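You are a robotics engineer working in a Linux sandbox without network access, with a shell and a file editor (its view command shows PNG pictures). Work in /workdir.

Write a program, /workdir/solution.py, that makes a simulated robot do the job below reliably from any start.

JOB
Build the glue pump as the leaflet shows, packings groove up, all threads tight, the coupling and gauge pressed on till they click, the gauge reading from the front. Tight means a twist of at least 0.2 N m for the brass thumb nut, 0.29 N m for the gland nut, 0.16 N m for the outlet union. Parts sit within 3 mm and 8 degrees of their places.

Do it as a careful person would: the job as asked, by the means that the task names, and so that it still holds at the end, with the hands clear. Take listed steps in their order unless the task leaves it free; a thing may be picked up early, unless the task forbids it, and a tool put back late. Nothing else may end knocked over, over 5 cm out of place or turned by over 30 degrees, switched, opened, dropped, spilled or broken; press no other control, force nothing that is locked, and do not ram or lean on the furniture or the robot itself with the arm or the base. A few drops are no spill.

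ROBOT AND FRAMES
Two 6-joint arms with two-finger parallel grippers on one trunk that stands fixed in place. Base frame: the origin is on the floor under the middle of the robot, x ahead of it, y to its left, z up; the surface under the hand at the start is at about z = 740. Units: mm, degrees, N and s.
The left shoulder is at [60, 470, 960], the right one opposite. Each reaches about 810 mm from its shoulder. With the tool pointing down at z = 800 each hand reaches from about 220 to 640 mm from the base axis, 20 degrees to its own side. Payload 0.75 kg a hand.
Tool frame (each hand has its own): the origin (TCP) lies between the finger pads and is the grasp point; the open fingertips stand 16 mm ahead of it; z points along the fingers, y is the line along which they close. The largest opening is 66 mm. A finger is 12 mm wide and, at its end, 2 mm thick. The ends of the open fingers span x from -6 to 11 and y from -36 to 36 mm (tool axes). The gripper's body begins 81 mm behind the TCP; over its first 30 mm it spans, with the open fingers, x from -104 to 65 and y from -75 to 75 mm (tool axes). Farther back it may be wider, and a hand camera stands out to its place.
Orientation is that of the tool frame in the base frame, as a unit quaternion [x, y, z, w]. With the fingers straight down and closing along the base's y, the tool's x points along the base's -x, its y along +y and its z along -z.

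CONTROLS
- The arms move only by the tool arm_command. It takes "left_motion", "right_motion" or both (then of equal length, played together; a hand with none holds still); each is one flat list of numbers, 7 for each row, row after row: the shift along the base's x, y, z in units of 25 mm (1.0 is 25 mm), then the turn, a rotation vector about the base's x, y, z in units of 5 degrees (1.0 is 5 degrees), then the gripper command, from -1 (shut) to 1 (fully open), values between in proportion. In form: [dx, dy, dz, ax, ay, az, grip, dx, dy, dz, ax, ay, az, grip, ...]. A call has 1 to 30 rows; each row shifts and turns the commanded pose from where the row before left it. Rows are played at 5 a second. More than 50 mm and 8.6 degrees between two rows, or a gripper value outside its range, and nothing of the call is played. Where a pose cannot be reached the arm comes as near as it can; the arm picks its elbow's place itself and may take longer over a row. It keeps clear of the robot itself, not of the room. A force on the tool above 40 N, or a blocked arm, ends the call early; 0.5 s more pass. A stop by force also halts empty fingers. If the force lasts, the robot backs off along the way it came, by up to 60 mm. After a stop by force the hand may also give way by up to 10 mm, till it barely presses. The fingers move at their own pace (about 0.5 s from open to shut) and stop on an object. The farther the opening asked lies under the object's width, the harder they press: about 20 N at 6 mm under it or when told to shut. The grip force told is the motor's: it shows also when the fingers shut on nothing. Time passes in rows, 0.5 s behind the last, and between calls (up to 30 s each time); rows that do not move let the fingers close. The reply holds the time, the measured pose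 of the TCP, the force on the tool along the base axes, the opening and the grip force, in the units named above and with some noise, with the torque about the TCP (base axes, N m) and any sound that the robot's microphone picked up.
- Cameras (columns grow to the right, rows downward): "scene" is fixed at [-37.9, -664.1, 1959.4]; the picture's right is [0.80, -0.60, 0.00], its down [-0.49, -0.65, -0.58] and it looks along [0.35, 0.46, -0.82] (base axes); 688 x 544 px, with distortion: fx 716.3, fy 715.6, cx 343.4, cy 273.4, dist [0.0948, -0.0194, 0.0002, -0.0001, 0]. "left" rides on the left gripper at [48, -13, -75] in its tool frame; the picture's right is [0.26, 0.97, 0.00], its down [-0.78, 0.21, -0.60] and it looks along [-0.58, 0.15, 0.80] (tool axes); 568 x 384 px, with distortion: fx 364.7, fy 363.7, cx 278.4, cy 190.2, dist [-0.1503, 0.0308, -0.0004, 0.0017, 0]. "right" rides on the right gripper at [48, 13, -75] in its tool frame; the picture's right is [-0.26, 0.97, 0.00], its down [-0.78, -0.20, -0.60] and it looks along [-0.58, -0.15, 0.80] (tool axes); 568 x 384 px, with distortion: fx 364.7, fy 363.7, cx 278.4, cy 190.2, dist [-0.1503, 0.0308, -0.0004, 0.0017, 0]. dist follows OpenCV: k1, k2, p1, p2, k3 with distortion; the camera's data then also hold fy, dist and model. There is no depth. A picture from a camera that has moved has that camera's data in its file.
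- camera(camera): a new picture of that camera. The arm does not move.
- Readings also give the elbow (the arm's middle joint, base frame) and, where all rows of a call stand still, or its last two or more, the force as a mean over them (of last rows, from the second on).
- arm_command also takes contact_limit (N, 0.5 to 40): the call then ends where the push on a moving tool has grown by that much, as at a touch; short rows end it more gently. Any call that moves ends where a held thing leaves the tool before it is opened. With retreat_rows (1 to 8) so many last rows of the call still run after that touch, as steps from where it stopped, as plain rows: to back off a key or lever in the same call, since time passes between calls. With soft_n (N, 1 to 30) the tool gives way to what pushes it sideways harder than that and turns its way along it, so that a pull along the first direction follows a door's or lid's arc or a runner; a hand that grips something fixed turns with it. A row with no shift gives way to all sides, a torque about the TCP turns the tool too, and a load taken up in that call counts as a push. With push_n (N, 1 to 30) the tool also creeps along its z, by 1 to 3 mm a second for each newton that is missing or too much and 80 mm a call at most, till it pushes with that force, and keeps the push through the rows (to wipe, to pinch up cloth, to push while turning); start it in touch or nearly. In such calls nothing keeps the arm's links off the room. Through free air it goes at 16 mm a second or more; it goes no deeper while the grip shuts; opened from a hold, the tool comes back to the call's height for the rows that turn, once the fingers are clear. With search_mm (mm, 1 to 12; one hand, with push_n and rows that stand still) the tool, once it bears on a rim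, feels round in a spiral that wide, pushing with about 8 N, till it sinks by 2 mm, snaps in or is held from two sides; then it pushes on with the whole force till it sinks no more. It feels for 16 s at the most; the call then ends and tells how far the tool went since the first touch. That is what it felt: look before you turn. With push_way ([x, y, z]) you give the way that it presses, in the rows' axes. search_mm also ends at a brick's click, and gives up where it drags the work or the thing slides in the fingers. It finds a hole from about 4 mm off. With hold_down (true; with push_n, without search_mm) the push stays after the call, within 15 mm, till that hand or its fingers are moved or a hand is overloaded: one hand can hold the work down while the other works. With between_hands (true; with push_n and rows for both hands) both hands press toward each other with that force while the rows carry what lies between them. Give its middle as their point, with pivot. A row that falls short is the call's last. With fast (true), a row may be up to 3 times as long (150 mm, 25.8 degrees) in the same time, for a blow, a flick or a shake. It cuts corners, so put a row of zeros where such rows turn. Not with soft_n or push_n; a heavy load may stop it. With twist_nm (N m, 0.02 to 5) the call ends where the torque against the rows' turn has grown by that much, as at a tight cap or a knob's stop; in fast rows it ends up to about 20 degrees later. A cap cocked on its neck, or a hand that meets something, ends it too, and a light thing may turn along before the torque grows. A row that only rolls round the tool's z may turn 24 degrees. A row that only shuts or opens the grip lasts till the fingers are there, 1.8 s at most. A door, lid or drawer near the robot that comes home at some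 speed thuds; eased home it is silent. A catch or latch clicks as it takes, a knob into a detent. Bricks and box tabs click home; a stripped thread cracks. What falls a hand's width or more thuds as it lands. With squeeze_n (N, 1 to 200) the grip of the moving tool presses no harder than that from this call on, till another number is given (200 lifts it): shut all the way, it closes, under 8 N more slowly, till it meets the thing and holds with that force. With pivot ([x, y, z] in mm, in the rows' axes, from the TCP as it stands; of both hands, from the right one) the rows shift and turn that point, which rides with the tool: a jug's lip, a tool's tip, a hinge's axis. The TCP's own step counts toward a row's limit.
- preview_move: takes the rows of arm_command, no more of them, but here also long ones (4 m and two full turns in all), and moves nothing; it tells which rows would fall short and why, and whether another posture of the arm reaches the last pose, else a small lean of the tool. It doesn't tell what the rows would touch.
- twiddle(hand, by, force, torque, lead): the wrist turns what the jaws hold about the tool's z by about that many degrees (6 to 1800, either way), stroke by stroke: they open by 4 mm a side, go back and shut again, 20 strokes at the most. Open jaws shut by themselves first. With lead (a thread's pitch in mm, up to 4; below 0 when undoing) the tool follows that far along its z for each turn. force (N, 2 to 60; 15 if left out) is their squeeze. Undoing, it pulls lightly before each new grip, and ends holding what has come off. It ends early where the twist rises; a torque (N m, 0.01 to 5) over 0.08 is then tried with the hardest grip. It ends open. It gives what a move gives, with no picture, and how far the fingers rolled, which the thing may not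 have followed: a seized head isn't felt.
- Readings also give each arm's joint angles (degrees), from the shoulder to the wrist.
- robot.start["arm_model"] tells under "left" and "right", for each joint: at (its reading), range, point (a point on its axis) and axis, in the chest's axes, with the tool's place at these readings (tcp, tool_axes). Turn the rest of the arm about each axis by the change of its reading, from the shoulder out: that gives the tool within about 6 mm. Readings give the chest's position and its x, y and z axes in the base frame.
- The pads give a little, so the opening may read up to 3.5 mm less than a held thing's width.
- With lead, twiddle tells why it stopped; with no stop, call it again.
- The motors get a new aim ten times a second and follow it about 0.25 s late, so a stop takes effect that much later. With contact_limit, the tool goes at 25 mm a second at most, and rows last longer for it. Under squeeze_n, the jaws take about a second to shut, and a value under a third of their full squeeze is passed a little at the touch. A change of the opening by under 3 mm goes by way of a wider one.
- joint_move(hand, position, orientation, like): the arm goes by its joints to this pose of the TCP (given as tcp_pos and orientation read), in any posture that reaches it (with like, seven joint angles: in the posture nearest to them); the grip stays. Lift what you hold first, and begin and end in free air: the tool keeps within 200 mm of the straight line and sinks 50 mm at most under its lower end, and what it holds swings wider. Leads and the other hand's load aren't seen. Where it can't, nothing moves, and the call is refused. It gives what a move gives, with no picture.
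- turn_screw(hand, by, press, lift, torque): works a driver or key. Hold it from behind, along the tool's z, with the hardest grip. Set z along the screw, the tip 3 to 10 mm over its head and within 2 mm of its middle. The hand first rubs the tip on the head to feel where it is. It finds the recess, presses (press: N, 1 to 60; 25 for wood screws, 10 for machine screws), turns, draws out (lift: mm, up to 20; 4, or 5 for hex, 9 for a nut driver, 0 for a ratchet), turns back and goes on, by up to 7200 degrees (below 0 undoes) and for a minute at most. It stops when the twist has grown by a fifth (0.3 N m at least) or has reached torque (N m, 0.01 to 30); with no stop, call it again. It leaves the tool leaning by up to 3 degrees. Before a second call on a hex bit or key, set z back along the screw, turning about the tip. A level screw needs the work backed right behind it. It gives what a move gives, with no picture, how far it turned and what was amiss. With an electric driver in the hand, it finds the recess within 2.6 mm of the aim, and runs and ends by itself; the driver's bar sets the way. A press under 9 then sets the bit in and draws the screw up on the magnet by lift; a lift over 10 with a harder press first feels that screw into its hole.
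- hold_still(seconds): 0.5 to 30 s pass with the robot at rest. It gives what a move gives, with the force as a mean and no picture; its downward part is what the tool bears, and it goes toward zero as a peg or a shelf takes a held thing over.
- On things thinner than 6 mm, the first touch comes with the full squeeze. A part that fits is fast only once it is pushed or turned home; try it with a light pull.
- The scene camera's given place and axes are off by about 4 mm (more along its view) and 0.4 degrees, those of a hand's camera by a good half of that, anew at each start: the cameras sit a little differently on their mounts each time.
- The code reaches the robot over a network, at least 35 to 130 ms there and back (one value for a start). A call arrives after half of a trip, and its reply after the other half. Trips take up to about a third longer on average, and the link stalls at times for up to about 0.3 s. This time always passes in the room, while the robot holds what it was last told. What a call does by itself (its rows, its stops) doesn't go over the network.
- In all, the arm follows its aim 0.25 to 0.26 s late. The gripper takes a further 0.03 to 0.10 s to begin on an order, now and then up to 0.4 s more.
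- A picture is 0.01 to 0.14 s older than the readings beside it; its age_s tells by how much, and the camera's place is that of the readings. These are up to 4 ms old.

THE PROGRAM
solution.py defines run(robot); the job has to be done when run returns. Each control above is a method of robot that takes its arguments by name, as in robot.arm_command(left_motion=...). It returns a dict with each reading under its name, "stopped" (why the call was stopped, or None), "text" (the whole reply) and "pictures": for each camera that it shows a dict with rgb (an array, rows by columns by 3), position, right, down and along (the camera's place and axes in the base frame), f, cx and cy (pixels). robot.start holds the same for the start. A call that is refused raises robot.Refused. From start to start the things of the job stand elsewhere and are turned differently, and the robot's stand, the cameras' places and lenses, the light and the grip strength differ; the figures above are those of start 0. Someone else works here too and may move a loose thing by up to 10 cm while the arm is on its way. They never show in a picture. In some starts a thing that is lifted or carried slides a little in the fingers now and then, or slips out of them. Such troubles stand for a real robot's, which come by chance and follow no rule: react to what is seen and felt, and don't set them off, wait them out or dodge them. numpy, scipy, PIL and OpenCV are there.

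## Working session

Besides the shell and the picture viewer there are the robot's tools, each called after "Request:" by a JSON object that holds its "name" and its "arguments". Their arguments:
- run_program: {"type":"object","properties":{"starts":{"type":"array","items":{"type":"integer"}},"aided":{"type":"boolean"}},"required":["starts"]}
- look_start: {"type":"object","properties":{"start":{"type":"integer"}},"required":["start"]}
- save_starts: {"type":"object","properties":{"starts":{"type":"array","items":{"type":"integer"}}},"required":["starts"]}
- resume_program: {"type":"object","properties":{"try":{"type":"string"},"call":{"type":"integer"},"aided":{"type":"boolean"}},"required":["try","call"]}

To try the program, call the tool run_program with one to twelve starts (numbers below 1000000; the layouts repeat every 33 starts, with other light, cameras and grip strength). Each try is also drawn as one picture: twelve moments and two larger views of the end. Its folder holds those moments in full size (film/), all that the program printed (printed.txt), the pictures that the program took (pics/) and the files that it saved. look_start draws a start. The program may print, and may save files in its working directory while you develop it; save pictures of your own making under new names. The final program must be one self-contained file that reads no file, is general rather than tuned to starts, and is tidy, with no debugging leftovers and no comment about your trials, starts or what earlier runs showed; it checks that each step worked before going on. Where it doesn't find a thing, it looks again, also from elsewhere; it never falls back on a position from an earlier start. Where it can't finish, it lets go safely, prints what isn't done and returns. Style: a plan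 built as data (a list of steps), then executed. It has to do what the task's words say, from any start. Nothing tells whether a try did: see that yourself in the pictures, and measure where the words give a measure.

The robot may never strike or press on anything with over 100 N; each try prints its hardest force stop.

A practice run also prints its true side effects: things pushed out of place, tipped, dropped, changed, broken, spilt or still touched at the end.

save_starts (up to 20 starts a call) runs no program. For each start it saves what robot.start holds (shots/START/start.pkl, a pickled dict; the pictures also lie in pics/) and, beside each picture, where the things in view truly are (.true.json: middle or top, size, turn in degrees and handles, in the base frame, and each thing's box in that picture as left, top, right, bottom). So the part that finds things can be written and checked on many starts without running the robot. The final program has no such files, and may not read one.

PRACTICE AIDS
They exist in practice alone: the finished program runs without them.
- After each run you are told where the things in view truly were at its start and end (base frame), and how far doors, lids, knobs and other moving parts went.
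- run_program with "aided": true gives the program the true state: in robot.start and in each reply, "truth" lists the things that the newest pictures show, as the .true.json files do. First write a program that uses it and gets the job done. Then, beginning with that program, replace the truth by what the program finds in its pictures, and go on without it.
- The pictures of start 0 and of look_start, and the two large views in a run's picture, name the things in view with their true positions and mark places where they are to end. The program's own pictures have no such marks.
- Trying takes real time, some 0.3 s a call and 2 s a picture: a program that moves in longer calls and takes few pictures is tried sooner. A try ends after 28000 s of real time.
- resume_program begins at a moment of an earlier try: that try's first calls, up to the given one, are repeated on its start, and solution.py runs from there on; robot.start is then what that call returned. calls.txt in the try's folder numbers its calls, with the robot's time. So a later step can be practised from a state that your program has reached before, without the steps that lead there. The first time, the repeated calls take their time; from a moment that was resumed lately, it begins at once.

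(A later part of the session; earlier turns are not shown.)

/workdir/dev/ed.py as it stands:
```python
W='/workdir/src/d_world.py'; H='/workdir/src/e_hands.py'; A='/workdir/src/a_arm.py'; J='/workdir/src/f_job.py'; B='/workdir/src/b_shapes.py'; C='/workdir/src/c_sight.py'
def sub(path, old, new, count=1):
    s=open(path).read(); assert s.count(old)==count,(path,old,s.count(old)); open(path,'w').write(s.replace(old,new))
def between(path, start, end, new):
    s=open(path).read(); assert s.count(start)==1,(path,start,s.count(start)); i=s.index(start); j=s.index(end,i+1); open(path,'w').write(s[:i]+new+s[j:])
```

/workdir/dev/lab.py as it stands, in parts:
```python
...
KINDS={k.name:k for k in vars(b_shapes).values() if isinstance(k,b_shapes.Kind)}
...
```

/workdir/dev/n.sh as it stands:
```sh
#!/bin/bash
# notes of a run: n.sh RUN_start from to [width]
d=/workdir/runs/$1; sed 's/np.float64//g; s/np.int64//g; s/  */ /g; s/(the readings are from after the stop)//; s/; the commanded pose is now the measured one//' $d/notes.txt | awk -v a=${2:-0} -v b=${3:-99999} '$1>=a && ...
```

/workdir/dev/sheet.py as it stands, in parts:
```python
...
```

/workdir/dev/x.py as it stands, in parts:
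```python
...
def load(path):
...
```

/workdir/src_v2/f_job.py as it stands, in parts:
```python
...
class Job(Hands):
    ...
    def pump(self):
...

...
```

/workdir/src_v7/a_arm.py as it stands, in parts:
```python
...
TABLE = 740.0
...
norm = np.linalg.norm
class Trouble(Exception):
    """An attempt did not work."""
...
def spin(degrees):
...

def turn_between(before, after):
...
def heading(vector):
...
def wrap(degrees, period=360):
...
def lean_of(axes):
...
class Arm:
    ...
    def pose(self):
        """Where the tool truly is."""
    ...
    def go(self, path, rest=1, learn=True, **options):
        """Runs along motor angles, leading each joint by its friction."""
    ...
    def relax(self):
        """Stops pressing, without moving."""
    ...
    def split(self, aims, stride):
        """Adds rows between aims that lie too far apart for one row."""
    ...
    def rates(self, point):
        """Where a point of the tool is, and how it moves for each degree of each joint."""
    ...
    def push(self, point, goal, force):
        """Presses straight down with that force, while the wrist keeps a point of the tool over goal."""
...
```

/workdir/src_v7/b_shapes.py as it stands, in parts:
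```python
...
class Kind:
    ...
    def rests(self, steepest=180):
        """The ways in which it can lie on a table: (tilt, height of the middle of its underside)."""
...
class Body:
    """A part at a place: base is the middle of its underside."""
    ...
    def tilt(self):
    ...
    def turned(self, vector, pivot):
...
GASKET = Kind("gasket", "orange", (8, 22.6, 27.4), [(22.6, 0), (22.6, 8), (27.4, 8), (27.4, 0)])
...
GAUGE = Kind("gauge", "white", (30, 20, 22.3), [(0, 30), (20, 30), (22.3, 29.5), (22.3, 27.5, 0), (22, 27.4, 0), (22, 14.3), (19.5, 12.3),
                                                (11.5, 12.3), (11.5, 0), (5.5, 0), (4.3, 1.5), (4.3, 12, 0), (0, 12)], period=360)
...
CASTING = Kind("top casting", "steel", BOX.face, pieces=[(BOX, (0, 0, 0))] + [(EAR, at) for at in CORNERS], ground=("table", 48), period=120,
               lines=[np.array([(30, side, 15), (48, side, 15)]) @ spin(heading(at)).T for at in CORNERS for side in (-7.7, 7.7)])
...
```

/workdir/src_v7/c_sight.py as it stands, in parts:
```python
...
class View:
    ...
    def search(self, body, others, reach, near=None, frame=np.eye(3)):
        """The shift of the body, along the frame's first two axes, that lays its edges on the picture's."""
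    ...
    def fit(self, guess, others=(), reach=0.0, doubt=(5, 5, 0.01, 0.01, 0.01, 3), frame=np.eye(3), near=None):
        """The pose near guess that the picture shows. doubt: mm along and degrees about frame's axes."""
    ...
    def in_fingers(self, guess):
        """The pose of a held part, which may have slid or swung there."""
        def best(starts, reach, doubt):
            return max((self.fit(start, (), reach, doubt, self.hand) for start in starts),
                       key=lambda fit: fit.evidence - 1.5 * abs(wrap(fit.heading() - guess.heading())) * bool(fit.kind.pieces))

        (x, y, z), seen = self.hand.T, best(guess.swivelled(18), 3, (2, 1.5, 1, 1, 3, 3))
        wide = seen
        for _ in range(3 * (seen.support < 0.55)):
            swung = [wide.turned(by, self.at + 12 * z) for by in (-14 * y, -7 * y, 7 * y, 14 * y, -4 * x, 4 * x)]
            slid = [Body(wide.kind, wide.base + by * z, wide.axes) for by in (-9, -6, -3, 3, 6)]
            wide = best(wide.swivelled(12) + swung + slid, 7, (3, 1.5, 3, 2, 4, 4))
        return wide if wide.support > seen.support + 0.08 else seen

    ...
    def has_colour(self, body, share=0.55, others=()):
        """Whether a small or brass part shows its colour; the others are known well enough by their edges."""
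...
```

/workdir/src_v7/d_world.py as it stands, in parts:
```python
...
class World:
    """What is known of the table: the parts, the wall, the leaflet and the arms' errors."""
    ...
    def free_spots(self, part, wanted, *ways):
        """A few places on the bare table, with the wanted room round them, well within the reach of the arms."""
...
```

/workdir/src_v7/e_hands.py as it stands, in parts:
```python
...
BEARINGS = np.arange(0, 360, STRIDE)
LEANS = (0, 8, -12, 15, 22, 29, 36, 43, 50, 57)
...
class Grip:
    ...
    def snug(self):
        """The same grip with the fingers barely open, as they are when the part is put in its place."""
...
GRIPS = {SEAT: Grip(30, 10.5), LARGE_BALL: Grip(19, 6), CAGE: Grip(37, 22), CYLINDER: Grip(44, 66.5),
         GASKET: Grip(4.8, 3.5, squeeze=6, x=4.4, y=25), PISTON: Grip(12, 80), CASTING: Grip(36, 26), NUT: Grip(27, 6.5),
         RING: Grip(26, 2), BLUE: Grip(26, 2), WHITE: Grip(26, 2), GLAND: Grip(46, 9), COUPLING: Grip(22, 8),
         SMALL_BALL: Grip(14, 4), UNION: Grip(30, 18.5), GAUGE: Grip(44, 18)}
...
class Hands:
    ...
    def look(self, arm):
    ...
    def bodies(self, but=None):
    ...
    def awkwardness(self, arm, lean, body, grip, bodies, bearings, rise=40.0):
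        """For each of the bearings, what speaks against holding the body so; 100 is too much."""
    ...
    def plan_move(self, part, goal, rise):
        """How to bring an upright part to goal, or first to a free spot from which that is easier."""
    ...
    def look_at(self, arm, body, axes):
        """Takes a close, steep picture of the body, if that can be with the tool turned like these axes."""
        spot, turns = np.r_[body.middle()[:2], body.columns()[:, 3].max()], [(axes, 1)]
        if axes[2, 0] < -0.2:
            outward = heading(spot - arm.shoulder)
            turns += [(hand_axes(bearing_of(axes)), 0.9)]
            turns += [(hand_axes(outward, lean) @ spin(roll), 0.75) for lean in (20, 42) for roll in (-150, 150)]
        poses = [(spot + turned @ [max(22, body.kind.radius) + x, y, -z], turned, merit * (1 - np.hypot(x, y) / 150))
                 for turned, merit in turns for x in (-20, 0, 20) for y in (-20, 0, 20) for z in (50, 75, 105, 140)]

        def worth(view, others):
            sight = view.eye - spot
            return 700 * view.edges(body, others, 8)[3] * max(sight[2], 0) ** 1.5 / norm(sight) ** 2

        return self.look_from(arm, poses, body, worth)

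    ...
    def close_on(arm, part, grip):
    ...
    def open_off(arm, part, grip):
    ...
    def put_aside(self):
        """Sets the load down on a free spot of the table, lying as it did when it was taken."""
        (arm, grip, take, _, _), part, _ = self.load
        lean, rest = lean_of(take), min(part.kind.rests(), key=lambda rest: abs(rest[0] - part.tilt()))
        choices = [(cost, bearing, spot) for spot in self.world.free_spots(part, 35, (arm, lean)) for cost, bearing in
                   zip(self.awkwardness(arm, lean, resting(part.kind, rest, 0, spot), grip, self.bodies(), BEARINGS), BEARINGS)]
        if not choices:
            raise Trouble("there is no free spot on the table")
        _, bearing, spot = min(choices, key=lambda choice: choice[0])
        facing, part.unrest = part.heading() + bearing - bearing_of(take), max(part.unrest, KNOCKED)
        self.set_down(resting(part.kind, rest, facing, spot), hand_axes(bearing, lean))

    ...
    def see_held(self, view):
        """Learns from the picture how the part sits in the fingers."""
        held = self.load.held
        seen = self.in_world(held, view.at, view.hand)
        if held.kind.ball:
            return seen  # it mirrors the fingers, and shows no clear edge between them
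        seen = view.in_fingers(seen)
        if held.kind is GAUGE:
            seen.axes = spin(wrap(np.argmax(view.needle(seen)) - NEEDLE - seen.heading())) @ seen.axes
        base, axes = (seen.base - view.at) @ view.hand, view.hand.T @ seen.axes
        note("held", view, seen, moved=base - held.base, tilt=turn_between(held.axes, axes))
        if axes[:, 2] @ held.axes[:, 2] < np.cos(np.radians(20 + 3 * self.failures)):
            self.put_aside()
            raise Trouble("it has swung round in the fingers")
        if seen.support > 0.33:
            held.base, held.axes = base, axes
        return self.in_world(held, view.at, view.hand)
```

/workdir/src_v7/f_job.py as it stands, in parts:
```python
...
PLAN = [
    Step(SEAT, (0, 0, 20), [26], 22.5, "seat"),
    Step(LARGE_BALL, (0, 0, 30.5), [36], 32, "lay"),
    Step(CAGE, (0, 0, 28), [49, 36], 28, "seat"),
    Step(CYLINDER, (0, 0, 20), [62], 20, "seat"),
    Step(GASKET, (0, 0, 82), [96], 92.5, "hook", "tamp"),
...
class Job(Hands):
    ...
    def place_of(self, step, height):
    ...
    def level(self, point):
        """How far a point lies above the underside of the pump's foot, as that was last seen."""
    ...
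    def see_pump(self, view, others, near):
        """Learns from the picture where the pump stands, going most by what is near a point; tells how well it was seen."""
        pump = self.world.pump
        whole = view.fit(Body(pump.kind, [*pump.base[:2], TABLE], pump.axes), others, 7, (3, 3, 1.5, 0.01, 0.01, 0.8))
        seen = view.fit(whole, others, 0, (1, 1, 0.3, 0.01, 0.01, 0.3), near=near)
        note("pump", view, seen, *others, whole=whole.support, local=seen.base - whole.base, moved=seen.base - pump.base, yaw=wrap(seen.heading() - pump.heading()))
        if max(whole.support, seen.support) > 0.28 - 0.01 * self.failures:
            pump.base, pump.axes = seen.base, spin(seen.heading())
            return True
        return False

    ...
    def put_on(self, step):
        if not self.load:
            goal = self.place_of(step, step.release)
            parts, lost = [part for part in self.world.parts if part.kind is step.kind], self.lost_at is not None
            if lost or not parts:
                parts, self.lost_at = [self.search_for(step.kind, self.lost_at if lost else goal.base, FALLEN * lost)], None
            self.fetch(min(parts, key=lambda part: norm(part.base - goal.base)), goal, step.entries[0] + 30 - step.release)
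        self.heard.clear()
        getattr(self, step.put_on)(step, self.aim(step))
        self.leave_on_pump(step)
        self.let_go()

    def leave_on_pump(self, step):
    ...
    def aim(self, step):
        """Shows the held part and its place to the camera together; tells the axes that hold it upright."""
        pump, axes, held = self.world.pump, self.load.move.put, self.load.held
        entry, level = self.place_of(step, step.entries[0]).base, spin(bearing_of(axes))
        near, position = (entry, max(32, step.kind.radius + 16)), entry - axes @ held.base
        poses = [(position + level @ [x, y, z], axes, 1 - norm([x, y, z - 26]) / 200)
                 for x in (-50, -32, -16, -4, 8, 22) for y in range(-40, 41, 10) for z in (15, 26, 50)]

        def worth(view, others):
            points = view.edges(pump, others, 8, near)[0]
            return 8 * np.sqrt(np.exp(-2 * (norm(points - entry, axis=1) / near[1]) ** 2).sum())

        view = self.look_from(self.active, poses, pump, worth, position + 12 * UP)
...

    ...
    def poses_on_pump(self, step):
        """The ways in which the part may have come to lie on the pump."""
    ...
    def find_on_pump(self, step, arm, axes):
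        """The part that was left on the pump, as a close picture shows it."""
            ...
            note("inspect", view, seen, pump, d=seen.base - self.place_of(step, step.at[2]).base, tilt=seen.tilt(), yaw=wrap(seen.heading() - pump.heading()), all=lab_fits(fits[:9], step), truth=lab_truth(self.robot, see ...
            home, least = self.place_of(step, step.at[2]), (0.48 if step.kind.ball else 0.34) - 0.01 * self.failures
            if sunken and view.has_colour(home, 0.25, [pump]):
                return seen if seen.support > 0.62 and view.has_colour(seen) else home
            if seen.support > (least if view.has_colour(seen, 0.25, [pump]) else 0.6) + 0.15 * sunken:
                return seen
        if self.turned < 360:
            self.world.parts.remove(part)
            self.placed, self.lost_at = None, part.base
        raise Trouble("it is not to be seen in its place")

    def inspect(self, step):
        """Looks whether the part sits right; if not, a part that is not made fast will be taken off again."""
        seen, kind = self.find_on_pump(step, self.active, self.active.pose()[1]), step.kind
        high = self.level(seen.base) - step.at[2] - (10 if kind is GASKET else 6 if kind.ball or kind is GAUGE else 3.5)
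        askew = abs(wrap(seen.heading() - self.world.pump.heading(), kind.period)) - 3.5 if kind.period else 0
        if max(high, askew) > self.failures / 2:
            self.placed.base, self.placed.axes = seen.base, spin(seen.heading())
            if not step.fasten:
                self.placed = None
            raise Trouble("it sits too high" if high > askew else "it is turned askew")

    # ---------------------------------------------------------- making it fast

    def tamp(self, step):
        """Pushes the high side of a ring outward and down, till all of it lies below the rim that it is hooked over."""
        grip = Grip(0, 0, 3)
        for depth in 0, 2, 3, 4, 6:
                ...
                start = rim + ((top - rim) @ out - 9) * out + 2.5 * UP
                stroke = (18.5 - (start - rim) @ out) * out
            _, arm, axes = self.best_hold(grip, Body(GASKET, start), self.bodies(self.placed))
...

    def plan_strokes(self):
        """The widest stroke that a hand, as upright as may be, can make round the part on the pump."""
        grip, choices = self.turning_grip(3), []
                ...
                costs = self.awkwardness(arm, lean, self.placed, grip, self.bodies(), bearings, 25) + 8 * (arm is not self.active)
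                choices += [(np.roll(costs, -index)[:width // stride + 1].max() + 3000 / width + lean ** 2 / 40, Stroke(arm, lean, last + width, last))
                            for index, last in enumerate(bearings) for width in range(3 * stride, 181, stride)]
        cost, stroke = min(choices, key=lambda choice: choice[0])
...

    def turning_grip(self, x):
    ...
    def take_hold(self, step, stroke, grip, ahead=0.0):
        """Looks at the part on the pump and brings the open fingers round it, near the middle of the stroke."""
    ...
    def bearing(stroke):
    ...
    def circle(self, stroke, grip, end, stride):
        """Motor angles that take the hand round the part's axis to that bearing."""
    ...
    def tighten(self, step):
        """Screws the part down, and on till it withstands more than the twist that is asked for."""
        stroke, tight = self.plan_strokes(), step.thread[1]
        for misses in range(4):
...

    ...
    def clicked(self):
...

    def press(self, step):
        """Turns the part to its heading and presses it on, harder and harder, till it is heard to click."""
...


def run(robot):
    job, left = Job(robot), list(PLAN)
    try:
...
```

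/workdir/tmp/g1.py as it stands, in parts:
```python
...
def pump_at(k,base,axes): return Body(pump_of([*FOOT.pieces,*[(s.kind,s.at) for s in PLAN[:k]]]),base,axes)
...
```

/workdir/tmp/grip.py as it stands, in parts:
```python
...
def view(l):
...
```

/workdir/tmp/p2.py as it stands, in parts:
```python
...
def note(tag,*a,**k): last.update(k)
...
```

```bash
cd /workdir; cat > tmp/q1.py <<'E'
import sys; sys.path[:0]=['/workdir/dev','/workdir/src']
import lab,x,builtins
from f_job import *
builtins.note=lambda tag,*a,**k:print(tag,k)
job=x.load(f'/workdir/runs/{sys.argv[1]}/cp_6.pkl'); job.failures,job.setbacks,job.mirages=0,[],[]
step=PLAN[6]; part=[p for p in job.world.parts if p.kind is CASTING][0]; goal=job.place_of(step,step.release); rise=step.entries[0]+30-step.release
grip=GRIPS[CASTING]; bodies=job.bodies(part)
print([(p.kind.name[:6],*p.base[:2].round()) for p in job.world.parts])
for arm in job.arms:
    print(arm.name,'take',[(l,round(job.awkwardness(arm,l,part,grip,bodies,BEARINGS).min())) for l in LEANS])
    print(arm.name,'put',[(l,round(job.awkwardness(arm,l,goal,grip.snug(),bodies,BEARINGS,rise).min())) for l in LEANS])
L,R=job.arms
for g,t in ((L,0),(R,22)),((L,22),(R,22)),((L,36),(R,29)),((L,43),(R,36)):
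    for spot in job.world.free_spots(part,35,g,t): print(g[1],t[1],spot,[round(job.awkwardness(*w,Body(CASTING,spot),grip,bodies,BEARINGS).min()) for w in (g,t)])
job.plan_move(part,goal,rise)
E
timeout 300 python3 tmp/q1.py 043_start115; grep -h "^6[0-9] \|^7[0-2] " runs/043_start38/follow.txt | cut -c1-20,150-330; sed -n 64,72p runs/043_start38/replies.txt | cut -c1-330; grep -h " press " runs/04[3]*/notes.txt runs/039*/notes.txt runs/038*/notes.txt | grep snap | awk '{print $3}' | sort | uniq -c; grep -c askew runs/04[3]*/notes.txt runs/039*/notes.txt runs/038*/notes.txt runs/036*/notes.txt | grep -v ":0"
```

```text
[('gland ', np.float64(298.0), np.float64(58.0)), ('pump f', np.float64(500.0), np.float64(-43.0)), ('thumb ', np.float64(319.0), np.float64(-83.0)), ('thumb ', np.float64(531.0), np.float64(-241.0)), ('thumb ', np.float64(454.0), np.float64(117.0)), ('suppor', np.float64(289.0), np.float64(-140.0)), ('white ', np.float64(516.0), np.float64(-341.0)), ('coupli', np.float64(363.0), np.float64(-292.0)), ('top ca', np.float64(555.0), np.float64(285.0)), ('outlet', np.float64(328.0), np.float64(-220.0)), ('blue p', np.float64(381.0), np.float64(-164.0)), ('blue p', np.float64(443.0), np.float64(-309.0)), ('gauge', np.float64(607.0), np.float64(-338.0)), ('small ', np.float64(389.0), np.float64(64.0))]
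left take [(0, 3), (8, 0), (-12, 3), (15, 0), (22, 1), (29, 5), (36, 7), (43, 8), (50, 10), (57, 11)]
left put [(0, 1000), (8, 1000), (-12, 1000), (15, 1000), (22, 1000), (29, 1000), (36, 38), (43, 10), (50, 10), (57, 13)]
right take [(0, 1000), (8, 1000), (-12, 1000), (15, 1000), (22, 1000), (29, 1000), (36, 1000), (43, 1000), (50, 1000), (57, 1000)]
right put [(0, 1000), (8, 1000), (-12, 1000), (15, 1000), (22, 20), (29, 4), (36, 1), (43, 6), (50, 8), (57, 9)]
0 22 [350.0 390.0 740.0] [0, 1000]
0 22 [450.0 350.0 740.0] [0, 1000]
0 22 [410.0 410.0 740.0] [0, 1000]
22 22 [350.0 390.0 740.0] [5, 1000]
22 22 [450.0 350.0 740.0] [4, 1000]
22 22 [ 330.0 -390.0  740.0] [1000, 5]
36 29 [ 330.0 -390.0  740.0] [1000, 6]
36 29 [350.0 390.0 740.0] [6, 1000]
36 29 [ 390.0 -410.0  740.0] [1000, 5]
43 36 [ 330.0 -390.0  740.0] [1000, 6]
43 36 [350.0 390.0 740.0] [7, 1000]
43 36 [450.0 350.0 740.0] [6, 1000]
plan {'kind': 'top casting', 'arm': 'left', 'lean': 43, 'cost': np.float64(164.9616325595587), 'relay': None}
70 l n5 want=0.00,-1.09,-0.50 sag=0.06,-1.48,-0.56,-0.26,0.20,0.03 fr=0.11,1.30,0.46,0.15,0.32,0.33 q=53.23,60.92,45.50,-42.89,53.78,74.50
71 l n4 want=0.00,-5-0.89,-0.04 sag=0.06,-1.48,-0.56,-0.26,0.20,0.03 fr=0.11,1.30,0.46,0.15,0.32,0.33 q=53.20,55.54,38.67,-39.10,61.64,67.40
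64 arm_command {} t=140.9 left joints allow a turn about the tool's z of: [250.0, -90.0]
65 arm_command {} t=141.7 left joints allow a turn about the tool's z of: [250.0, -90.0]
66 arm_command {} t=142.7 left joints allow a turn about the tool's z of: [250.0, -90.0]
67 arm_command {} t=143.8 left joints allow a turn about the tool's z of: [250.0, -90.0] | stops so far: 1, the hardest at 40 N | stopped in row 3 (left hand): the force on the tool passed its limit at 40 N (the readings are from after the stop); the commanded pose is now the measured one
68 arm_command {} t=144.9 left joints allow a turn about the tool's z of: [250.0, -90.0] | stops so far: 2, the hardest at 40 N | stopped in row 3 (left hand): the force on the tool passed its limit at 40 N (the readings are from after the stop); the commanded pose is now the measured one
69 arm_command {} t=146.5 left joints allow a turn about the tool's z of: [250.0, -100.0] | stops so far: 3, the hardest at 40 N | stopped in row 6 (left hand): the force on the tool passed its limit at 40 N (the readings are from after the stop); the commanded pose is now the measured one
70 arm_command {} t=148.3 left joints allow a turn about the tool's z of: [250.0, -100.0] | stops so far: 3, the hardest at 40 N
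71 arm_command {} t=149.9 left joints allow a turn about the tool's z of: [240.0, -100.0] | stops so far: 3, the hardest at 40 N
72 joint_move {'hand': 'left', 'position': [548.2544452431719, 2.4631091222253474, 941.086889163368], 'like': [53.2, 55.5, 0.0, 38.7, -39.1, 61.7, 67.4], 'orientation': [-0.027034719219973184, 0.9204042744533252, -0.025560532482766195, 0.389193723875325]} t=150.7 stops so far: 3, the hardest at 40 N
      1 force=14
     19 force=4
     27 force=7
runs/038_start22/notes.txt:1
runs/038_start25/notes.txt:3
runs/038_start30/notes.txt:1
```

```bash
cd /workdir; for r in 22 25 30; do bash dev/n.sh 038_start$r 0 9999 150 | grep -B3 -A7 "askew" | grep -v "pump \[pump\|trim\|descend" | sed 's/\[pump[a-z ]* \[[^]]*\] \(s[0-9.]*\)[^]]*\]//' | head -14; echo; done; cat runs/04[3]*/notes.txt runs/039*/notes.txt | grep " inspect " | python3 -c "
import sys,re,numpy as np,collections
R=collections.defaultdict(list); Y=[]
for l in sys.stdin:
    k,s,v=re.search(r'\[([a-z ]+) \[[^\]]*\] s([0-9.]+) v([0-9.]+)\]',l).groups(); R[k].append((float(s),float(v)))
    if k=='gauge': Y.append(float(re.search(r'yaw=(\S+)',l).group(1)))
for k,a in R.items(): a=np.array(a); print(k,len(a),'s',np.sort(a[:,0])[:7],np.median(a[:,0]),'v',np.sort(a[:,1])[:6],np.median(a[:,1]))
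print(np.round(Y,1))
"
```

```text
251 push d=[-1.7 -0.8 0.5] F=[-4.7 1.9 10.5] op=34.70
257 inspect [top casting [419.4 112.6 829.8] s0.65 v0.93]  d=[-0.1 -0.1 -0.3] tilt=0.29 yaw=15.39 all=0.39@
257 TROUBLE why=it is turned askew
260 refind  moved=[-0.3 -0.3 -0.1] yaw=0.01 #37
260 plan kind=top casting arm=left lean=0 cost=7.17 relay=None
262 pick [top casting [419.3 113.1 829.8] s0.65 v0.91] moved=[-0.1 0.4 -0.0] yaw=-81.94 tilt=0.00 truth=casting(436,112,111 t0 y-82) #38
266 grip opening=35.10 force=29.10 miss=[-1.9 0.9 -2.9]
270 held [top casting [440.8 139.0 928.8] s0.61 v0.79] moved=[ 0.6 -0.9 -0.3] tilt=[ 0.5 0.4 -0.0] #39

264 push d=[ 0.8 -0.8 -0.9] F=[-8.5 6.6 6.9] op=35.60
270 inspect [top casting [467.7 160.6 828.0] s0.55 v0.95]  d=[-0.3 1.1 -1.4] tilt=0.82 yaw=17.50 all=0.34@-
270 TROUBLE why=it is turned askew
273 refind  moved=[-0.4 0.4 0.7] yaw=-0.05 #39
273 plan kind=top casting arm=left lean=0 cost=9.93 relay=None
275 pick [top casting [467.9 160.3 828.0] s0.49 v0.93] moved=[ 0.2 -0.4 0.0] yaw=85.54 tilt=0.00 truth=casting(474,176,111 t1 y-34) #40
278 grip opening=35.10 force=27.90 miss=[-0.6 1.2 0.4]
283 held [top casting [430.1 144.6 928.5] s0.51 v0.40] moved=[-0.9 1.7 0.4] tilt=[ 0.8 0.2 -11.8] #41
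--
312 push d=[-0.7 0.1 -1.8] F=[ 3.3 -3.5 11.6] op=34.60
319 inspect [top casting [467.1 159.8 829.6] s0.51 v0.84]  d=[-0.3 0.6 -0.1] tilt=0.71 yaw=-17.38 all=0.37@
319 TROUBLE why=it is turned askew
323 refind  moved=[0.5 0.5 0.3] yaw=0.09 #45
323 plan kind=top casting arm=left lean=-12 cost=12.18 relay=None

269 push d=[-0.1 0.0 0.5] F=[ 0.6 -2.0 11.4] op=35.20
276 inspect [top casting [455.8 63.4 829.3] s0.65 v0.98]  d=[ 0.9 0.2 -0.3] tilt=0.41 yaw=-17.05 all=0.45@-1
276 TROUBLE why=it is turned askew
280 refind  moved=[ 0.1 -0.7 0.5] yaw=-0.09 #37
280 plan kind=top casting arm=left lean=15 cost=16.12 relay=None
283 pick [top casting [455.7 63.3 829.3] s0.64 v0.97] moved=[-0.1 -0.1 0.0] yaw=0.96 tilt=0.00 truth=casting(465,56,111 t0 y-119) #38
293 grip opening=35.60 force=25.30 miss=[ 0.5 -0.3 -1.2]
297 held [top casting [434.3 26.5 919.2] s0.60 v0.68] moved=[-1.6 0.3 -1.0] tilt=[ 0.4 -0.2 0.3] #39

valve seat 25 s [0.   0.46 0.61 0.7  0.7  0.73 0.73] 0.75 v [0.   0.12 0.71 0.82 0.82 0.82] 0.84
large ball 23 s [0.53 0.56 0.56 0.58 0.58 0.59 0.6 ] 0.63 v [0.94 0.98 1.   1.   1.   1.  ] 1.0
ball cage 23 s [0.4  0.44 0.47 0.53 0.53 0.54 0.57] 0.62 v [0.95 0.95 1.   1.   1.   1.  ] 1.0
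cylinder 21 s [0.54 0.54 0.59 0.62 0.63 0.63 0.64] 0.68 v [0.96 0.97 1.   1.   1.   1.  ] 1.0
gasket 58 s [0.4  0.41 0.44 0.5  0.54 0.55 0.55] 0.69 v [0.46 0.52 0.52 0.53 0.58 0.59] 0.68
piston 21 s [0.5  0.57 0.58 0.65 0.67 0.67 0.68] 0.86 v [0.61 0.62 0.63 0.63 0.65 0.69] 0.87
small ball 24 s [0.55 0.58 0.6  0.6  0.61 0.61 0.61] 0.655 v [1. 1. 1. 1. 1. 1.] 1.0
outlet union 77 s [0.46 0.56 0.56 0.57 0.57 0.58 0.58] 0.69 v [0.93 1.   1.   1.   1.   1.  ] 1.0
gauge 45 s [0.61 0.62 0.63 0.64 0.64 0.66 0.66] 0.71 v [0.6  0.74 0.81 0.85 0.97 1.  ] 1.0
top casting 20 s [0.45 0.49 0.54 0.54 0.55 0.57 0.58] 0.595 v [0.89 0.9  0.9  0.91 0.91 0.91] 0.94
thumb nut 185 s [0.5  0.58 0.6  0.6  0.62 0.63 0.63] 0.76 v [0.82 0.91 0.92 0.92 0.92 0.92] 0.98
support ring 20 s [0.25 0.26 0.3  0.31 0.32 0.32 0.33] 0.445 v [0.72 0.73 0.73 0.73 0.73 0.74] 0.77
blue packing 40 s [0.21 0.23 0.24 0.25 0.35 0.35 0.4 ] 0.505 v [0.75 0.75 0.75 0.76 0.76 0.76] 0.81
white packing 22 s [0.29 0.31 0.36 0.36 0.4  0.42 0.42] 0.515 v [0.74 0.75 0.75 0.75 0.75 0.76] 0.8
gland nut 62 s [0.61 0.65 0.67 0.68 0.69 0.69 0.69] 0.76 v [0.91 0.91 0.92 0.92 0.92 0.92] 0.94
coupling 40 s [0.36 0.45 0.48 0.49 0.49 0.52 0.53] 0.67 v [1. 1. 1. 1. 1. 1.] 1.0
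[-0.3 -0.3  0.4  0.3 -0.1 -0.1 -1.2 -1.   0.4  0.6  1.6  1.5  1.6  0.8
  1.2  0.3  0.4 -0.3 -0.3 -0.9  0.1  1.2  1.3 -1.1 -1.1 -2.3  0.8  2.7
 -0.3  1.2  0.2  0.4  0.7  0.7  0.7  0.8  0.8 -1.3 -0.1 -1.4 -1.4 -0.5
 -1.6 -1.  -0.8]
```

```bash
cd /workdir; for d in runs/043_* runs/039_* runs/038_*; do echo -n "${d##*/}: "; grep " tamp \| inspect \[gasket" $d/notes.txt | sed -E 's/.*inspect.*tilt=([0-9]+).*/t\1/; s/.*tamp.*lean=(-?[0-9]+).*stroke=\[.* ([-0-9.]+)\] went.*/(\2)/' | tr '\n' ' '; echo; done
```

```text
043_start115: t17 (-10.3) t1 t1 
043_start117: t5 t2 t4 
043_start36: t20 (0.0) t4 t4 t16 t3 
043_start38: 
043_start41: t16 (-9.4) t1 t1 
043_start45: t11 (-5.4) t0 t1 
043_start47: t16 (-11.4) t3 t3 
043_start52: t0 t1 
043_start54: t22 (0.0) t17 (-13.0) t0 t0 
043_start59: t14 (-8.5) t0 t0 
043_start63: t16 (-9.3) t1 t0 
043_start91: t0 t0 
039_start39: t0 t3 
039_start44: t1 t1 
039_start56: t1 t1 
039_start58: 
039_start61: t16 (-11.4) t8 (-8.7) t16 (-14.0) t2 t1 
039_start62: t3 t2 
039_start64: t2 t2 
039_start66: t10 (-6.2) t5 t3 
039_start68: t1 t2 
039_start82: 
039_start84: t0 t1 
039_start90: t0 t1 
038_start15: t1 t0 
038_start17: t0 t0 
038_start20: t13 412 tamp  arm=left lean=6.58 out=[-1.0  0.0  0.0] top=[-21.7   1.2   7.5] went=[-2.4 -1.0 -5.9] F=[3.0, -1.8, 8.5] t1 t1 
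038_start21: t12 194 tamp  arm=left lean=-0.75 out=[-0.9 -0.3 -0.0] top=[-21.7  -8.2   5.5] went=[-1.5  0.7 -4.4] F=[9.9, -10.4, 11.0] t1 t1 
038_start22: t0 t0 
038_start23: t2 t2 
038_start25: t20 203 tamp  arm=left lean=-1.49 out=[0.9 0.5 0.0] top=[14.7  7.4 12.1] went=[ 2.9  1.4 -6.2] F=[-4.7, 2.8, 12.1] t15 t18 
038_start29: 
038_start30: t0 t0 
038_start32: t2 t0 
038_start49: t1 t2 
038_start7: t1 t0 
```

```bash
cd /workdir; cat > tmp/e1.py <<'E'
import sys; sys.path.insert(0,'dev')
from ed import *
# pump: a jump has to be borne out
sub(J,'''        whole = view.fit(Body(pump.kind, [*pump.base[:2], TABLE], pump.axes), others, 7, (3, 3, 1.5, 0.01, 0.01, 0.8))
''','''        stood = Body(pump.kind, [*pump.base[:2], TABLE], pump.axes)
        whole = max((view.fit(stood, others, reach, (3, 3, 1.5, 0.01, 0.01, 0.8)) for reach in (0, 7)),
                    key=lambda fit: fit.evidence - norm(fit.base - stood.base))
''')
sub(J,"for x in (-50, -32, -16, -4, 8, 22) for y in range(-40, 41, 10)","for x in (-125, -85, -50, -32, -16, -4, 8, 22) for y in range(-40, 41, 10)")
# verdicts
sub(J,'''            home, least = self.place_of(step, step.at[2]), (0.48 if step.kind.ball else 0.34) - 0.01 * self.failures
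            if sunken and view.has_colour(home, 0.25, [pump]):
                return seen if seen.support > 0.62 and view.has_colour(seen) else home
            if seen.support > (least if view.has_colour(seen, 0.25, [pump]) else 0.6) + 0.15 * sunken:
                return seen
''','''            home, least = self.place_of(step, step.at[2]), (0.48 if step.kind.ball else 0.34) - 0.01 * self.failures
            if not view.has_colour(seen, 0.25, [pump]):
                least = 1 if step.kind is GASKET else 0.6  # the cylinder's collar has the gasket's outline
            if sunken and seen.shown > 0.4 and view.has_colour(home, 0.25, [pump]):
                return seen if seen.support > 0.62 and view.has_colour(seen) else home
            if seen.shown > 0.4 and seen.support > least + 0.15 * sunken:
                return seen
''')
between(J,'    def inspect(self, step):','    # ---------------------------------------------------------- making it fast','''    def inspect(self, step):
        """Looks whether the part sits right, twice if need be; if not, a part that is not made fast will be taken off again."""
        kind, axes, looks = step.kind, self.active.pose()[1], []
        for swerve in 0, 50:
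            looks.append(self.find_on_pump(step, self.active, spin(swerve) @ axes))
            seen = max(looks, key=lambda look: look.support)
            high = self.level(seen.base) - step.at[2] - (10 if kind is GASKET else 6 if kind.ball or kind is GAUGE else 3.5)
            askew = abs(wrap(seen.heading() - self.world.pump.heading(), kind.period)) - 3.5 if kind.period else 0
            if max(high, askew) <= self.failures / 2:
                return
        self.placed.base, self.placed.axes = seen.base, spin(seen.heading())
        if not step.fasten:
            self.placed = None
        raise Trouble("it sits too high" if high > askew else "it is turned askew")

''')
sub(J,"stroke = (18.5 - (start - rim) @ out) * out","stroke = (16.5 + depth / 2 - (start - rim) @ out) * out")
# press while it is still held
sub(J,'''        getattr(self, step.put_on)(step, self.aim(step))
''','''        getattr(self, step.put_on)(step, self.aim(step))
        if step.fasten == "press":
            self.push_till_click(self.active, self.load.held.base, [4, 7, 10, 14])
''')
between(J,'    def press(self, step):','def run(robot):','''    def push_till_click(self, arm, point, forces):
        """Presses a point of the tool straight down with one force after the other, till a click is heard."""
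        start = arm.rates(point)[0]
        for force in forces:
            if not self.clicked():
                arm.push(point, start, force)
                note("press", force=force, d=arm.rates(point)[0] - start, heard=list(self.heard))
        arm.relax()

    def press(self, step):
        """Unless the part has clicked on at once, turns it to its heading and presses it on harder."""
        if self.clicked() and not self.failures:
            return
        stroke, part, grip = self.plan_strokes(40), self.placed, self.turning_grip(4)
        arm, seen = stroke.arm, self.take_hold(step, stroke, grip)
        self.close_on(arm, part, grip)
        askew = wrap(seen.heading() - self.world.pump.heading()) if step.kind.period else 0
        if abs(askew) > 3:
            arm.go(self.circle(stroke, grip, np.clip(self.bearing(stroke) - askew, stroke.last, stroke.first), 3)[1:], learn=False)
        position, axes = arm.pose()
        self.push_till_click(arm, (part.base - position) @ axes * [1, 0, 1], [-3] * bool(self.failures) + [4, 7, 10, 14, 18, 23])
        self.open_off(arm, part, grip)
        if not self.clicked():
            raise Trouble("no click was heard")
        part.base = self.place_of(step, step.at[2]).base


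''')
sub(J,'''    def plan_strokes(self):
        """The widest stroke that a hand, as upright as may be, can make round the part on the pump."""''','''    def plan_strokes(self, need):
        """The widest stroke that a hand, as upright as may be, can make round the part on the pump; need weighs its width."""''')
sub(J,"+ 3000 / width +","+ need / width +")
sub(J,"for width in range(3 * stride, 181, stride)]","for width in range(stride * (3 if need > 500 else 1), 181, stride)]")
sub(J,"self.plan_strokes(), step.thread[1]","self.plan_strokes(3000), step.thread[1]")
sub(J,"self.plan_strokes(40)","self.plan_strokes(400)")
# far spots
sub(H,"        if axes[2, 0] < -0.2:\n","        if lean_of(axes) > 12 or norm((spot - arm.shoulder)[:2]) > 560:\n")
sub(H,"for lean in (20, 42) for roll in (-150, 150)]","for lean in (20, 42) for roll in (-150, 0, 150)]")
# swung loads
sub(H,'''        (arm, grip, take, _, _), part, _ = self.load
        lean, rest = lean_of(take), min(part.kind.rests(), key=lambda rest: abs(rest[0] - part.tilt()))
''','''        (arm, grip, take, _, _), part, held = self.load
        lean = np.clip(lean_of(take) + turn_between(take.T @ part.axes, held.axes)[1], min(lean_of(take), -35), max(lean_of(take), 50))
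        rest = min(part.kind.rests(), key=lambda rest: abs(rest[0] - part.tilt()))
''')
sub(H,'''        if axes[:, 2] @ held.axes[:, 2] < np.cos(np.radians(20 + 3 * self.failures)):
            self.put_aside()
            raise Trouble("it has swung round in the fingers")
        if seen.support > 0.33:
            held.base, held.axes = base, axes
''','''        swung = axes[:, 2] @ held.axes[:, 2] < np.cos(np.radians(20 + 3 * self.failures))
        if seen.support > 0.33:
            held.base, held.axes = base, axes
        if swung:
            self.put_aside()
            raise Trouble("it has swung round in the fingers")
''')
sub(C,'''        wide = seen
        for _ in range(3 * (seen.support < 0.55)):
''','''        wide = seen
        if seen.support < 0.33:
            far = best([guess.turned(by * y, self.at + 9 * z) for by in range(-80, 81, 8)], 7, (3, 1.5, 3, 2, 4, 4))
            wide = far if far.support > seen.support + 0.12 else seen
        for _ in range(3 * (seen.support < 0.55)):
''')
E
python3 tmp/e1.py; cat tmp/g1.py | head -30; cat dev/ov.py
```

```text
import sys,glob,pickle,re,time; sys.path[:0]=['/workdir/dev','/workdir/src']
import lab; from f_job import *
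from sheet import sheet
def overlay(view,bodies,txt='',size=150):
    im=cv2.resize(np.ascontiguousarray(view.rgb[::-1,::-1,::-1]),None,fx=2,fy=2,interpolation=cv2.INTER_CUBIC); W=np.array([567,383])
    b=bodies[0]
    for p in view.edges(b,bodies[1:],4)[1]: cv2.circle(im,tuple(((W-p+.5)*2*16-8).astype(int).tolist()),16,(255,0,255),-1,cv2.LINE_AA,4)
    c=((W-view.pixels(b.middle()))*2).astype(int); im=cv2.getRectSubPix(im,(size*2+60,size*2+60),(float(c[0]),float(c[1]))); cv2.putText(im,txt,(5,20),0,.55,(0,255,255),2); return im
def cases(kind,tag,pat='03[3-6]*'):
    for d in sorted(glob.glob('/workdir/runs/'+pat)):
        try: L=open(d+'/notes.txt').read().split('\n')
        except: continue
        for l in L:
            if re.match(rf'\d+ {tag} \[{kind.name} ',l):
                n=int(l.split('#')[-1]); t,v,bs=pickle.load(open(f'{d}/ov/{n:03d}.pkl','rb')); yield d.split('/')[-1],n,l,v,bs
def pump_at(k,base,axes): return Body(pump_of([*FOOT.pieces,*[(s.kind,s.at) for s in PLAN[:k]]]),base,axes)
if __name__=='__main__':
  ims=[]
  for d,n,l,v,bs in cases(GASKET,'inspect'):
    pump=pump_at(4,*bs[1][1:]); t0=time.time(); fits=[]
    for tilt,level,count in (0,82,1),(0,88,1),(0,96,1),(9,86,12),(16,89,12),(22,92,12),(6,95,12):
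        for a in np.arange(count)*360/count:
            fits.append(v.fit(Body(GASKET,pump.point(0,0,level)+spin(a)[:,0]*max(tilt-14,0)/3,turn(spin(a)[:,1]*tilt)),[pump],doubt=(2,2,3,6,6,1)))
    def orange(b):
        pts=b.base+(25*CIRCLE+8*UP)@b.axes.T; pts=np.vstack([pts,b.base+(25*CIRCLE@spin(15)+8*UP)@b.axes.T]); px=v.pixels(pts); ok=v.shows(px)&~pump.blocks(pts+.004*(v.eye-pts),v.eye)
        return likeness(sample(v.picture,px),v.table_colour())['orange'][ok].mean()
    fits.sort(key=lambda f:-f.support)
    print(d,l.split('truth=')[1],' | '.join(f"s{f.support:.2f} o{orange(f):.2f} z{f.middle()[2]-pump.base[2]:.0f} t{f.tilt():.0f} h{heading(-f.axes[:,2]):.0f}" for f in fits[:1]+[max(fits,key=lambda f:f.support*orange(f))]),round(time.time()-t0,1))
    f=fits[0]; ims.append(overlay(v,[f,pump],d[4:]+' '+l.split('truth=')[1][-18:]))
  sheet(ims,5,'/workdir/tmp/a.jpg',1)
import sys,glob,cv2; sys.path[:0]=['/workdir/dev']
from sheet import sheet
d=sorted(glob.glob(f'/workdir/runs/{sys.argv[1]}*'),key=len)[0]; fs=[f'{d}/ov/{i:03d}.jpg' for i in eval(sys.argv[2])]
ims=[i for i in map(cv2.imread,fs) if i is not None]; c=int(sys.argv[3]); sheet(ims,c,'/workdir/tmp/a.jpg',float(sys.argv[4]) if len(sys.argv)>4 else min(1,1700/c/852))
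```

```bash
cd /workdir; cat > tmp/q2.py <<'E'
import sys; sys.path[:0]=['/workdir/tmp']
from g1 import *
import builtins
def vec(l,k): return np.array([float(x) for x in re.search(k+r'=\[([^\]]*)\]',l).group(1).split()])
def each(pats):
    for pat in pats:
      for d in sorted(glob.glob('/workdir/runs/'+pat)):
        k=0
        for l in open(d+'/notes.txt'):
            if ' IMPASSE ' in l: break
            if ' DONE ' in l: k=int(re.search(r'step=(\d+)',l).group(1))
            if '#' in l: yield d,k,l,(lambda d=d,l=l:pickle.load(open(f"{d}/ov/{int(l.split('#')[-1]):03d}.pkl",'rb')))
if sys.argv[1]=='pump':
  for d,k,l,get in each(['043*','039*']):
    if l.split()[1]=='pump' and 2.2<norm(vec(l,'moved')[:2])<50:
        _,v,bs=get(); prior=bs[0][1]-vec(l,'moved'); stood=pump_at(k,[*prior[:2],TABLE],spin(-float(re.search(r'yaw=(\S+)',l).group(1)))@bs[0][2]); others=[Body(lab.KINDS[n],b,a) for n,b,a in bs[1:]]
        f=[v.fit(stood,others,r,(3,3,1.5,.01,.01,.8)) for r in (0,7)]; sc=[x.evidence-norm(x.base-stood.base) for x in f]
        if norm(f[0].base-f[1].base)>1: print(d[-8:],l.split()[0],bs[1][0],[(round(x.support,2),round(x.evidence),(x.base-stood.base).round(1)) for x in f],'take',np.argmax(sc))
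if sys.argv[1]=='held':
  for d,k,l,get in each(['043*','039*','038*']):
    if l.split()[1]=='held' and float(re.search(r' s([0-9.]+) ',l).group(1))<0.42:
        _,v,bs=get(); g=Body(lab.KINDS[bs[0][0]],*bs[0][1:]); t=time.time(); f=v.in_fingers(g)
        print(d[-8:],l.split()[0],l.split('#')[-1].strip(),g.kind.name,re.search(r' s([0-9.]+) ',l).group(1),'->',round(f.support,2),(turn_between(g.axes,f.axes)@v.hand).round(),f'{time.time()-t:.0f}s')
if sys.argv[1]=='absent':
  job=Job.__new__(Job); job.failures=0; job.world=World.__new__(World); builtins.note=lambda *a,**k:None; R={}
  for d,k,l,get in each(['043*']):
    if l.split()[1]=='inspect' and k<18 and 'start38' not in d and (d,k) not in R:
        R[d,k]=1; _,v,bs=get(); pump=job.world.pump=pump_at(k+1,*bs[1][1:])
        if PLAN[k].fasten and 'd=' in l and abs(vec(l,' d')[2])>2.5: del R[d,k]; continue
        step=PLAN[k+1]; doubt={GASKET:(2,2,3,6,6,1),GAUGE:(2,2,2,2,2,1)}.get(step.kind,(.7,.7,3,3,3,2))
        seen=max((v.fit(p,[pump],3*(step.kind is GAUGE),doubt) for p in job.poses_on_pump(step)),key=lambda f:f.support)
        if seen.shown>.4: R.setdefault(k+1,[]).append(f"{seen.support:.2f}{'C'*int(v.has_colour(seen,.25,[pump]))}{'H'*int(step.kind in SUNKEN and v.has_colour(job.place_of(step,step.at[2]),.25,[pump]))}")
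  for k in range(19): print(k,PLAN[k].kind.name,' '.join(R.get(k,[])))
E
(OMP_NUM_THREADS=1 timeout 500 python3 tmp/q2.py absent > tmp/q2a.txt 2>&1 &) ; OMP_NUM_THREADS=1 timeout 250 python3 tmp/q2.py pump; OMP_NUM_THREADS=1 timeout 250 python3 tmp/q2.py held; sleep 20; cat tmp/q2a.txt
```

```text
start115 361 top casting [(np.float64(0.24), -2, array([-1.0, -0.5, -0.1])), (np.float64(0.34), 1, array([-10.3,   5.0,   0.0]))] take 0
start115 389 top casting [(np.float64(0.23), -3, array([-0.2, -0.2,  0.0])), (np.float64(0.23), -4, array([ 7.8, -0.9,  0.1]))] take 0
_start36 238 piston [(np.float64(0.33), 15, array([-0.9, -0.3, -1.3])), (np.float64(0.51), 121, array([-1.5,  2.0, -1.1]))] take 1
_start63 1393 outlet union [(np.float64(0.15), -54, array([-1.2, -0.9, -0.2])), (np.float64(0.51), 69, array([-2.3,  6.3, -0.6]))] take 1
_start61 221 cylinder [(np.float64(0.44), 27, array([ 1.7,  0.6, -0.7])), (np.float64(0.48), 35, array([ 0.9,  2.4, -0.3]))] take 1
_start66 1180 outlet union [(np.float64(0.18), -38, array([-0.4,  1.0,  0.7])), (np.float64(0.49), 62, array([-2.3,  0.9, -0.2]))] take 1
_start66 1320 outlet union [(np.float64(0.1), -55, array([-0.0,  0.3,  0.1])), (np.float64(0.28), -6, array([-2.7,  6.2, -0.5]))] take 1
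start115 389 45 top casting 0.18 -> 0.59 [  0.0 -75.0  -6.0] 4s
start117 834 83 blue packing 0.38 -> 0.38 [ 0.0 -1.0  0.0] 1s
start117 931 95 blue packing 0.37 -> 0.37 [ 0.0 -0.0 -0.0] 1s
_start41 805 79 blue packing 0.39 -> 0.41 [ 0.0 -1.0 -2.0] 0s
_start47 237 29 gasket 0.40 -> 0.47 [-0.0 -2.0  2.0] 0s
_start52 670 74 blue packing 0.36 -> 0.37 [-0.0 -1.0  0.0] 0s
_start52 752 86 blue packing 0.38 -> 0.39 [-0.0 -1.0  0.0] 0s
_start54 885 97 blue packing 0.39 -> 0.39 [-0.0  0.0  0.0] 0s
_start56 677 70 blue packing 0.41 -> 0.41 [ 0.0 -1.0 -0.0] 0s
_start61 1023 91 blue packing 0.34 -> 0.37 [ 0.0 -1.0 -0.0] 1s
_start61 1088 101 blue packing 0.34 -> 0.36 [ 0.0 -1.0 -0.0] 1s
_start64 1113 85 blue packing 0.38 -> 0.39 [-0.0 -0.0  0.0] 1s
_start66 898 86 blue packing 0.41 -> 0.41 [-0.0 -0.0  0.0] 1s
_start68 761 82 blue packing 0.33 -> 0.34 [-0.0 -1.0  0.0] 1s
_start84 835 79 support ring 0.29 -> 0.69 [ 1.0 20.0 -3.0] 1s
_start84 852 81 support ring 0.41 -> 0.61 [3.0 9.0 4.0] 0s
_start17 766 76 blue packing 0.41 -> 0.42 [-0.0 -1.0  0.0] 1s
_start23 281 37 top casting 0.39 -> 0.66 [-1.0  7.0  0.0] 2s
_start23 366 43 top casting 0.27 -> 0.43 [-4.0  1.0  1.0] 2s
_start23 812 84 blue packing 0.40 -> 0.39 [ 0.0 -1.0 -0.0] 0s
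_start25 370 49 top casting 0.36 -> 0.57 [ 0.0 -1.0  0.0] 2s
_start49 334 39 top casting 0.33 -> 0.61 [6.0 0.0 1.0] 2s
_start49 381 43 top casting 0.30 -> 0.59 [-3.0 -2.0  4.0] 2s
_start49 1085 80 blue packing 0.39 -> 0.39 [-0.0 -0.0  0.0] 1s
_start49 1141 90 blue packing 0.40 -> 0.4 [-0.0 -0.0  0.0] 1s
0 valve seat 
1 large ball 0.34C 0.18C 0.23C 0.20C 0.23C 0.23C 0.19C 0.21C 0.26C 0.20C
2 ball cage 0.40 0.31 0.28 0.33 0.34 0.37 0.27 0.30 0.26 0.34 0.34
3 cylinder 0.12C 0.09C 0.09C 0.11C 0.07C 0.13C 0.08C 0.09C 0.12C 0.08C 0.07C
4 gasket 0.45 0.52 0.46 0.48 0.44 0.42 0.49 0.48 0.44
5 piston 0.24C 0.21C 0.19C 0.23C 0.18C 0.18C 0.17C 0.21C 0.30C 0.16C 0.24C
6 top casting 0.29C 0.23C 0.24C 0.22C 0.23C 0.24C 0.22C 0.22C 0.22C 0.25C 0.27C
7 thumb nut 0.15 0.22 0.23 0.26 0.26 0.18 0.17 0.24 0.23 0.22
8 thumb nut 0.36 0.20 0.24 0.36
9 thumb nut 0.19 0.13 0.16 0.23
10 support ring 0.29 0.17 0.21 0.22 0.21
11 blue packing 0.27 0.49 0.27 0.33 0.39 0.23 0.42 0.31 0.49 0.27
12 white packing 0.44 0.52 0.54 0.49 0.35 0.23C 0.24 0.49 0.51 0.21
13 blue packing 0.42 0.67 0.40 0.49 0.51 0.29 0.31 0.36 0.59 0.52
14 gland nut 0.19 0.17 0.23 0.22 0.24 0.19 0.12 0.23 0.17 0.20
15 coupling 0.17 0.14 0.19 0.18 0.18 0.13 0.14 0.19 0.17 0.16
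16 small ball 0.37C 0.53C 0.40C 0.46C
17 outlet union 0.18C 0.19C 0.15C 0.18C 0.16C 0.13C 0.12C 0.17C 0.23C 0.17C
18 gauge 
```

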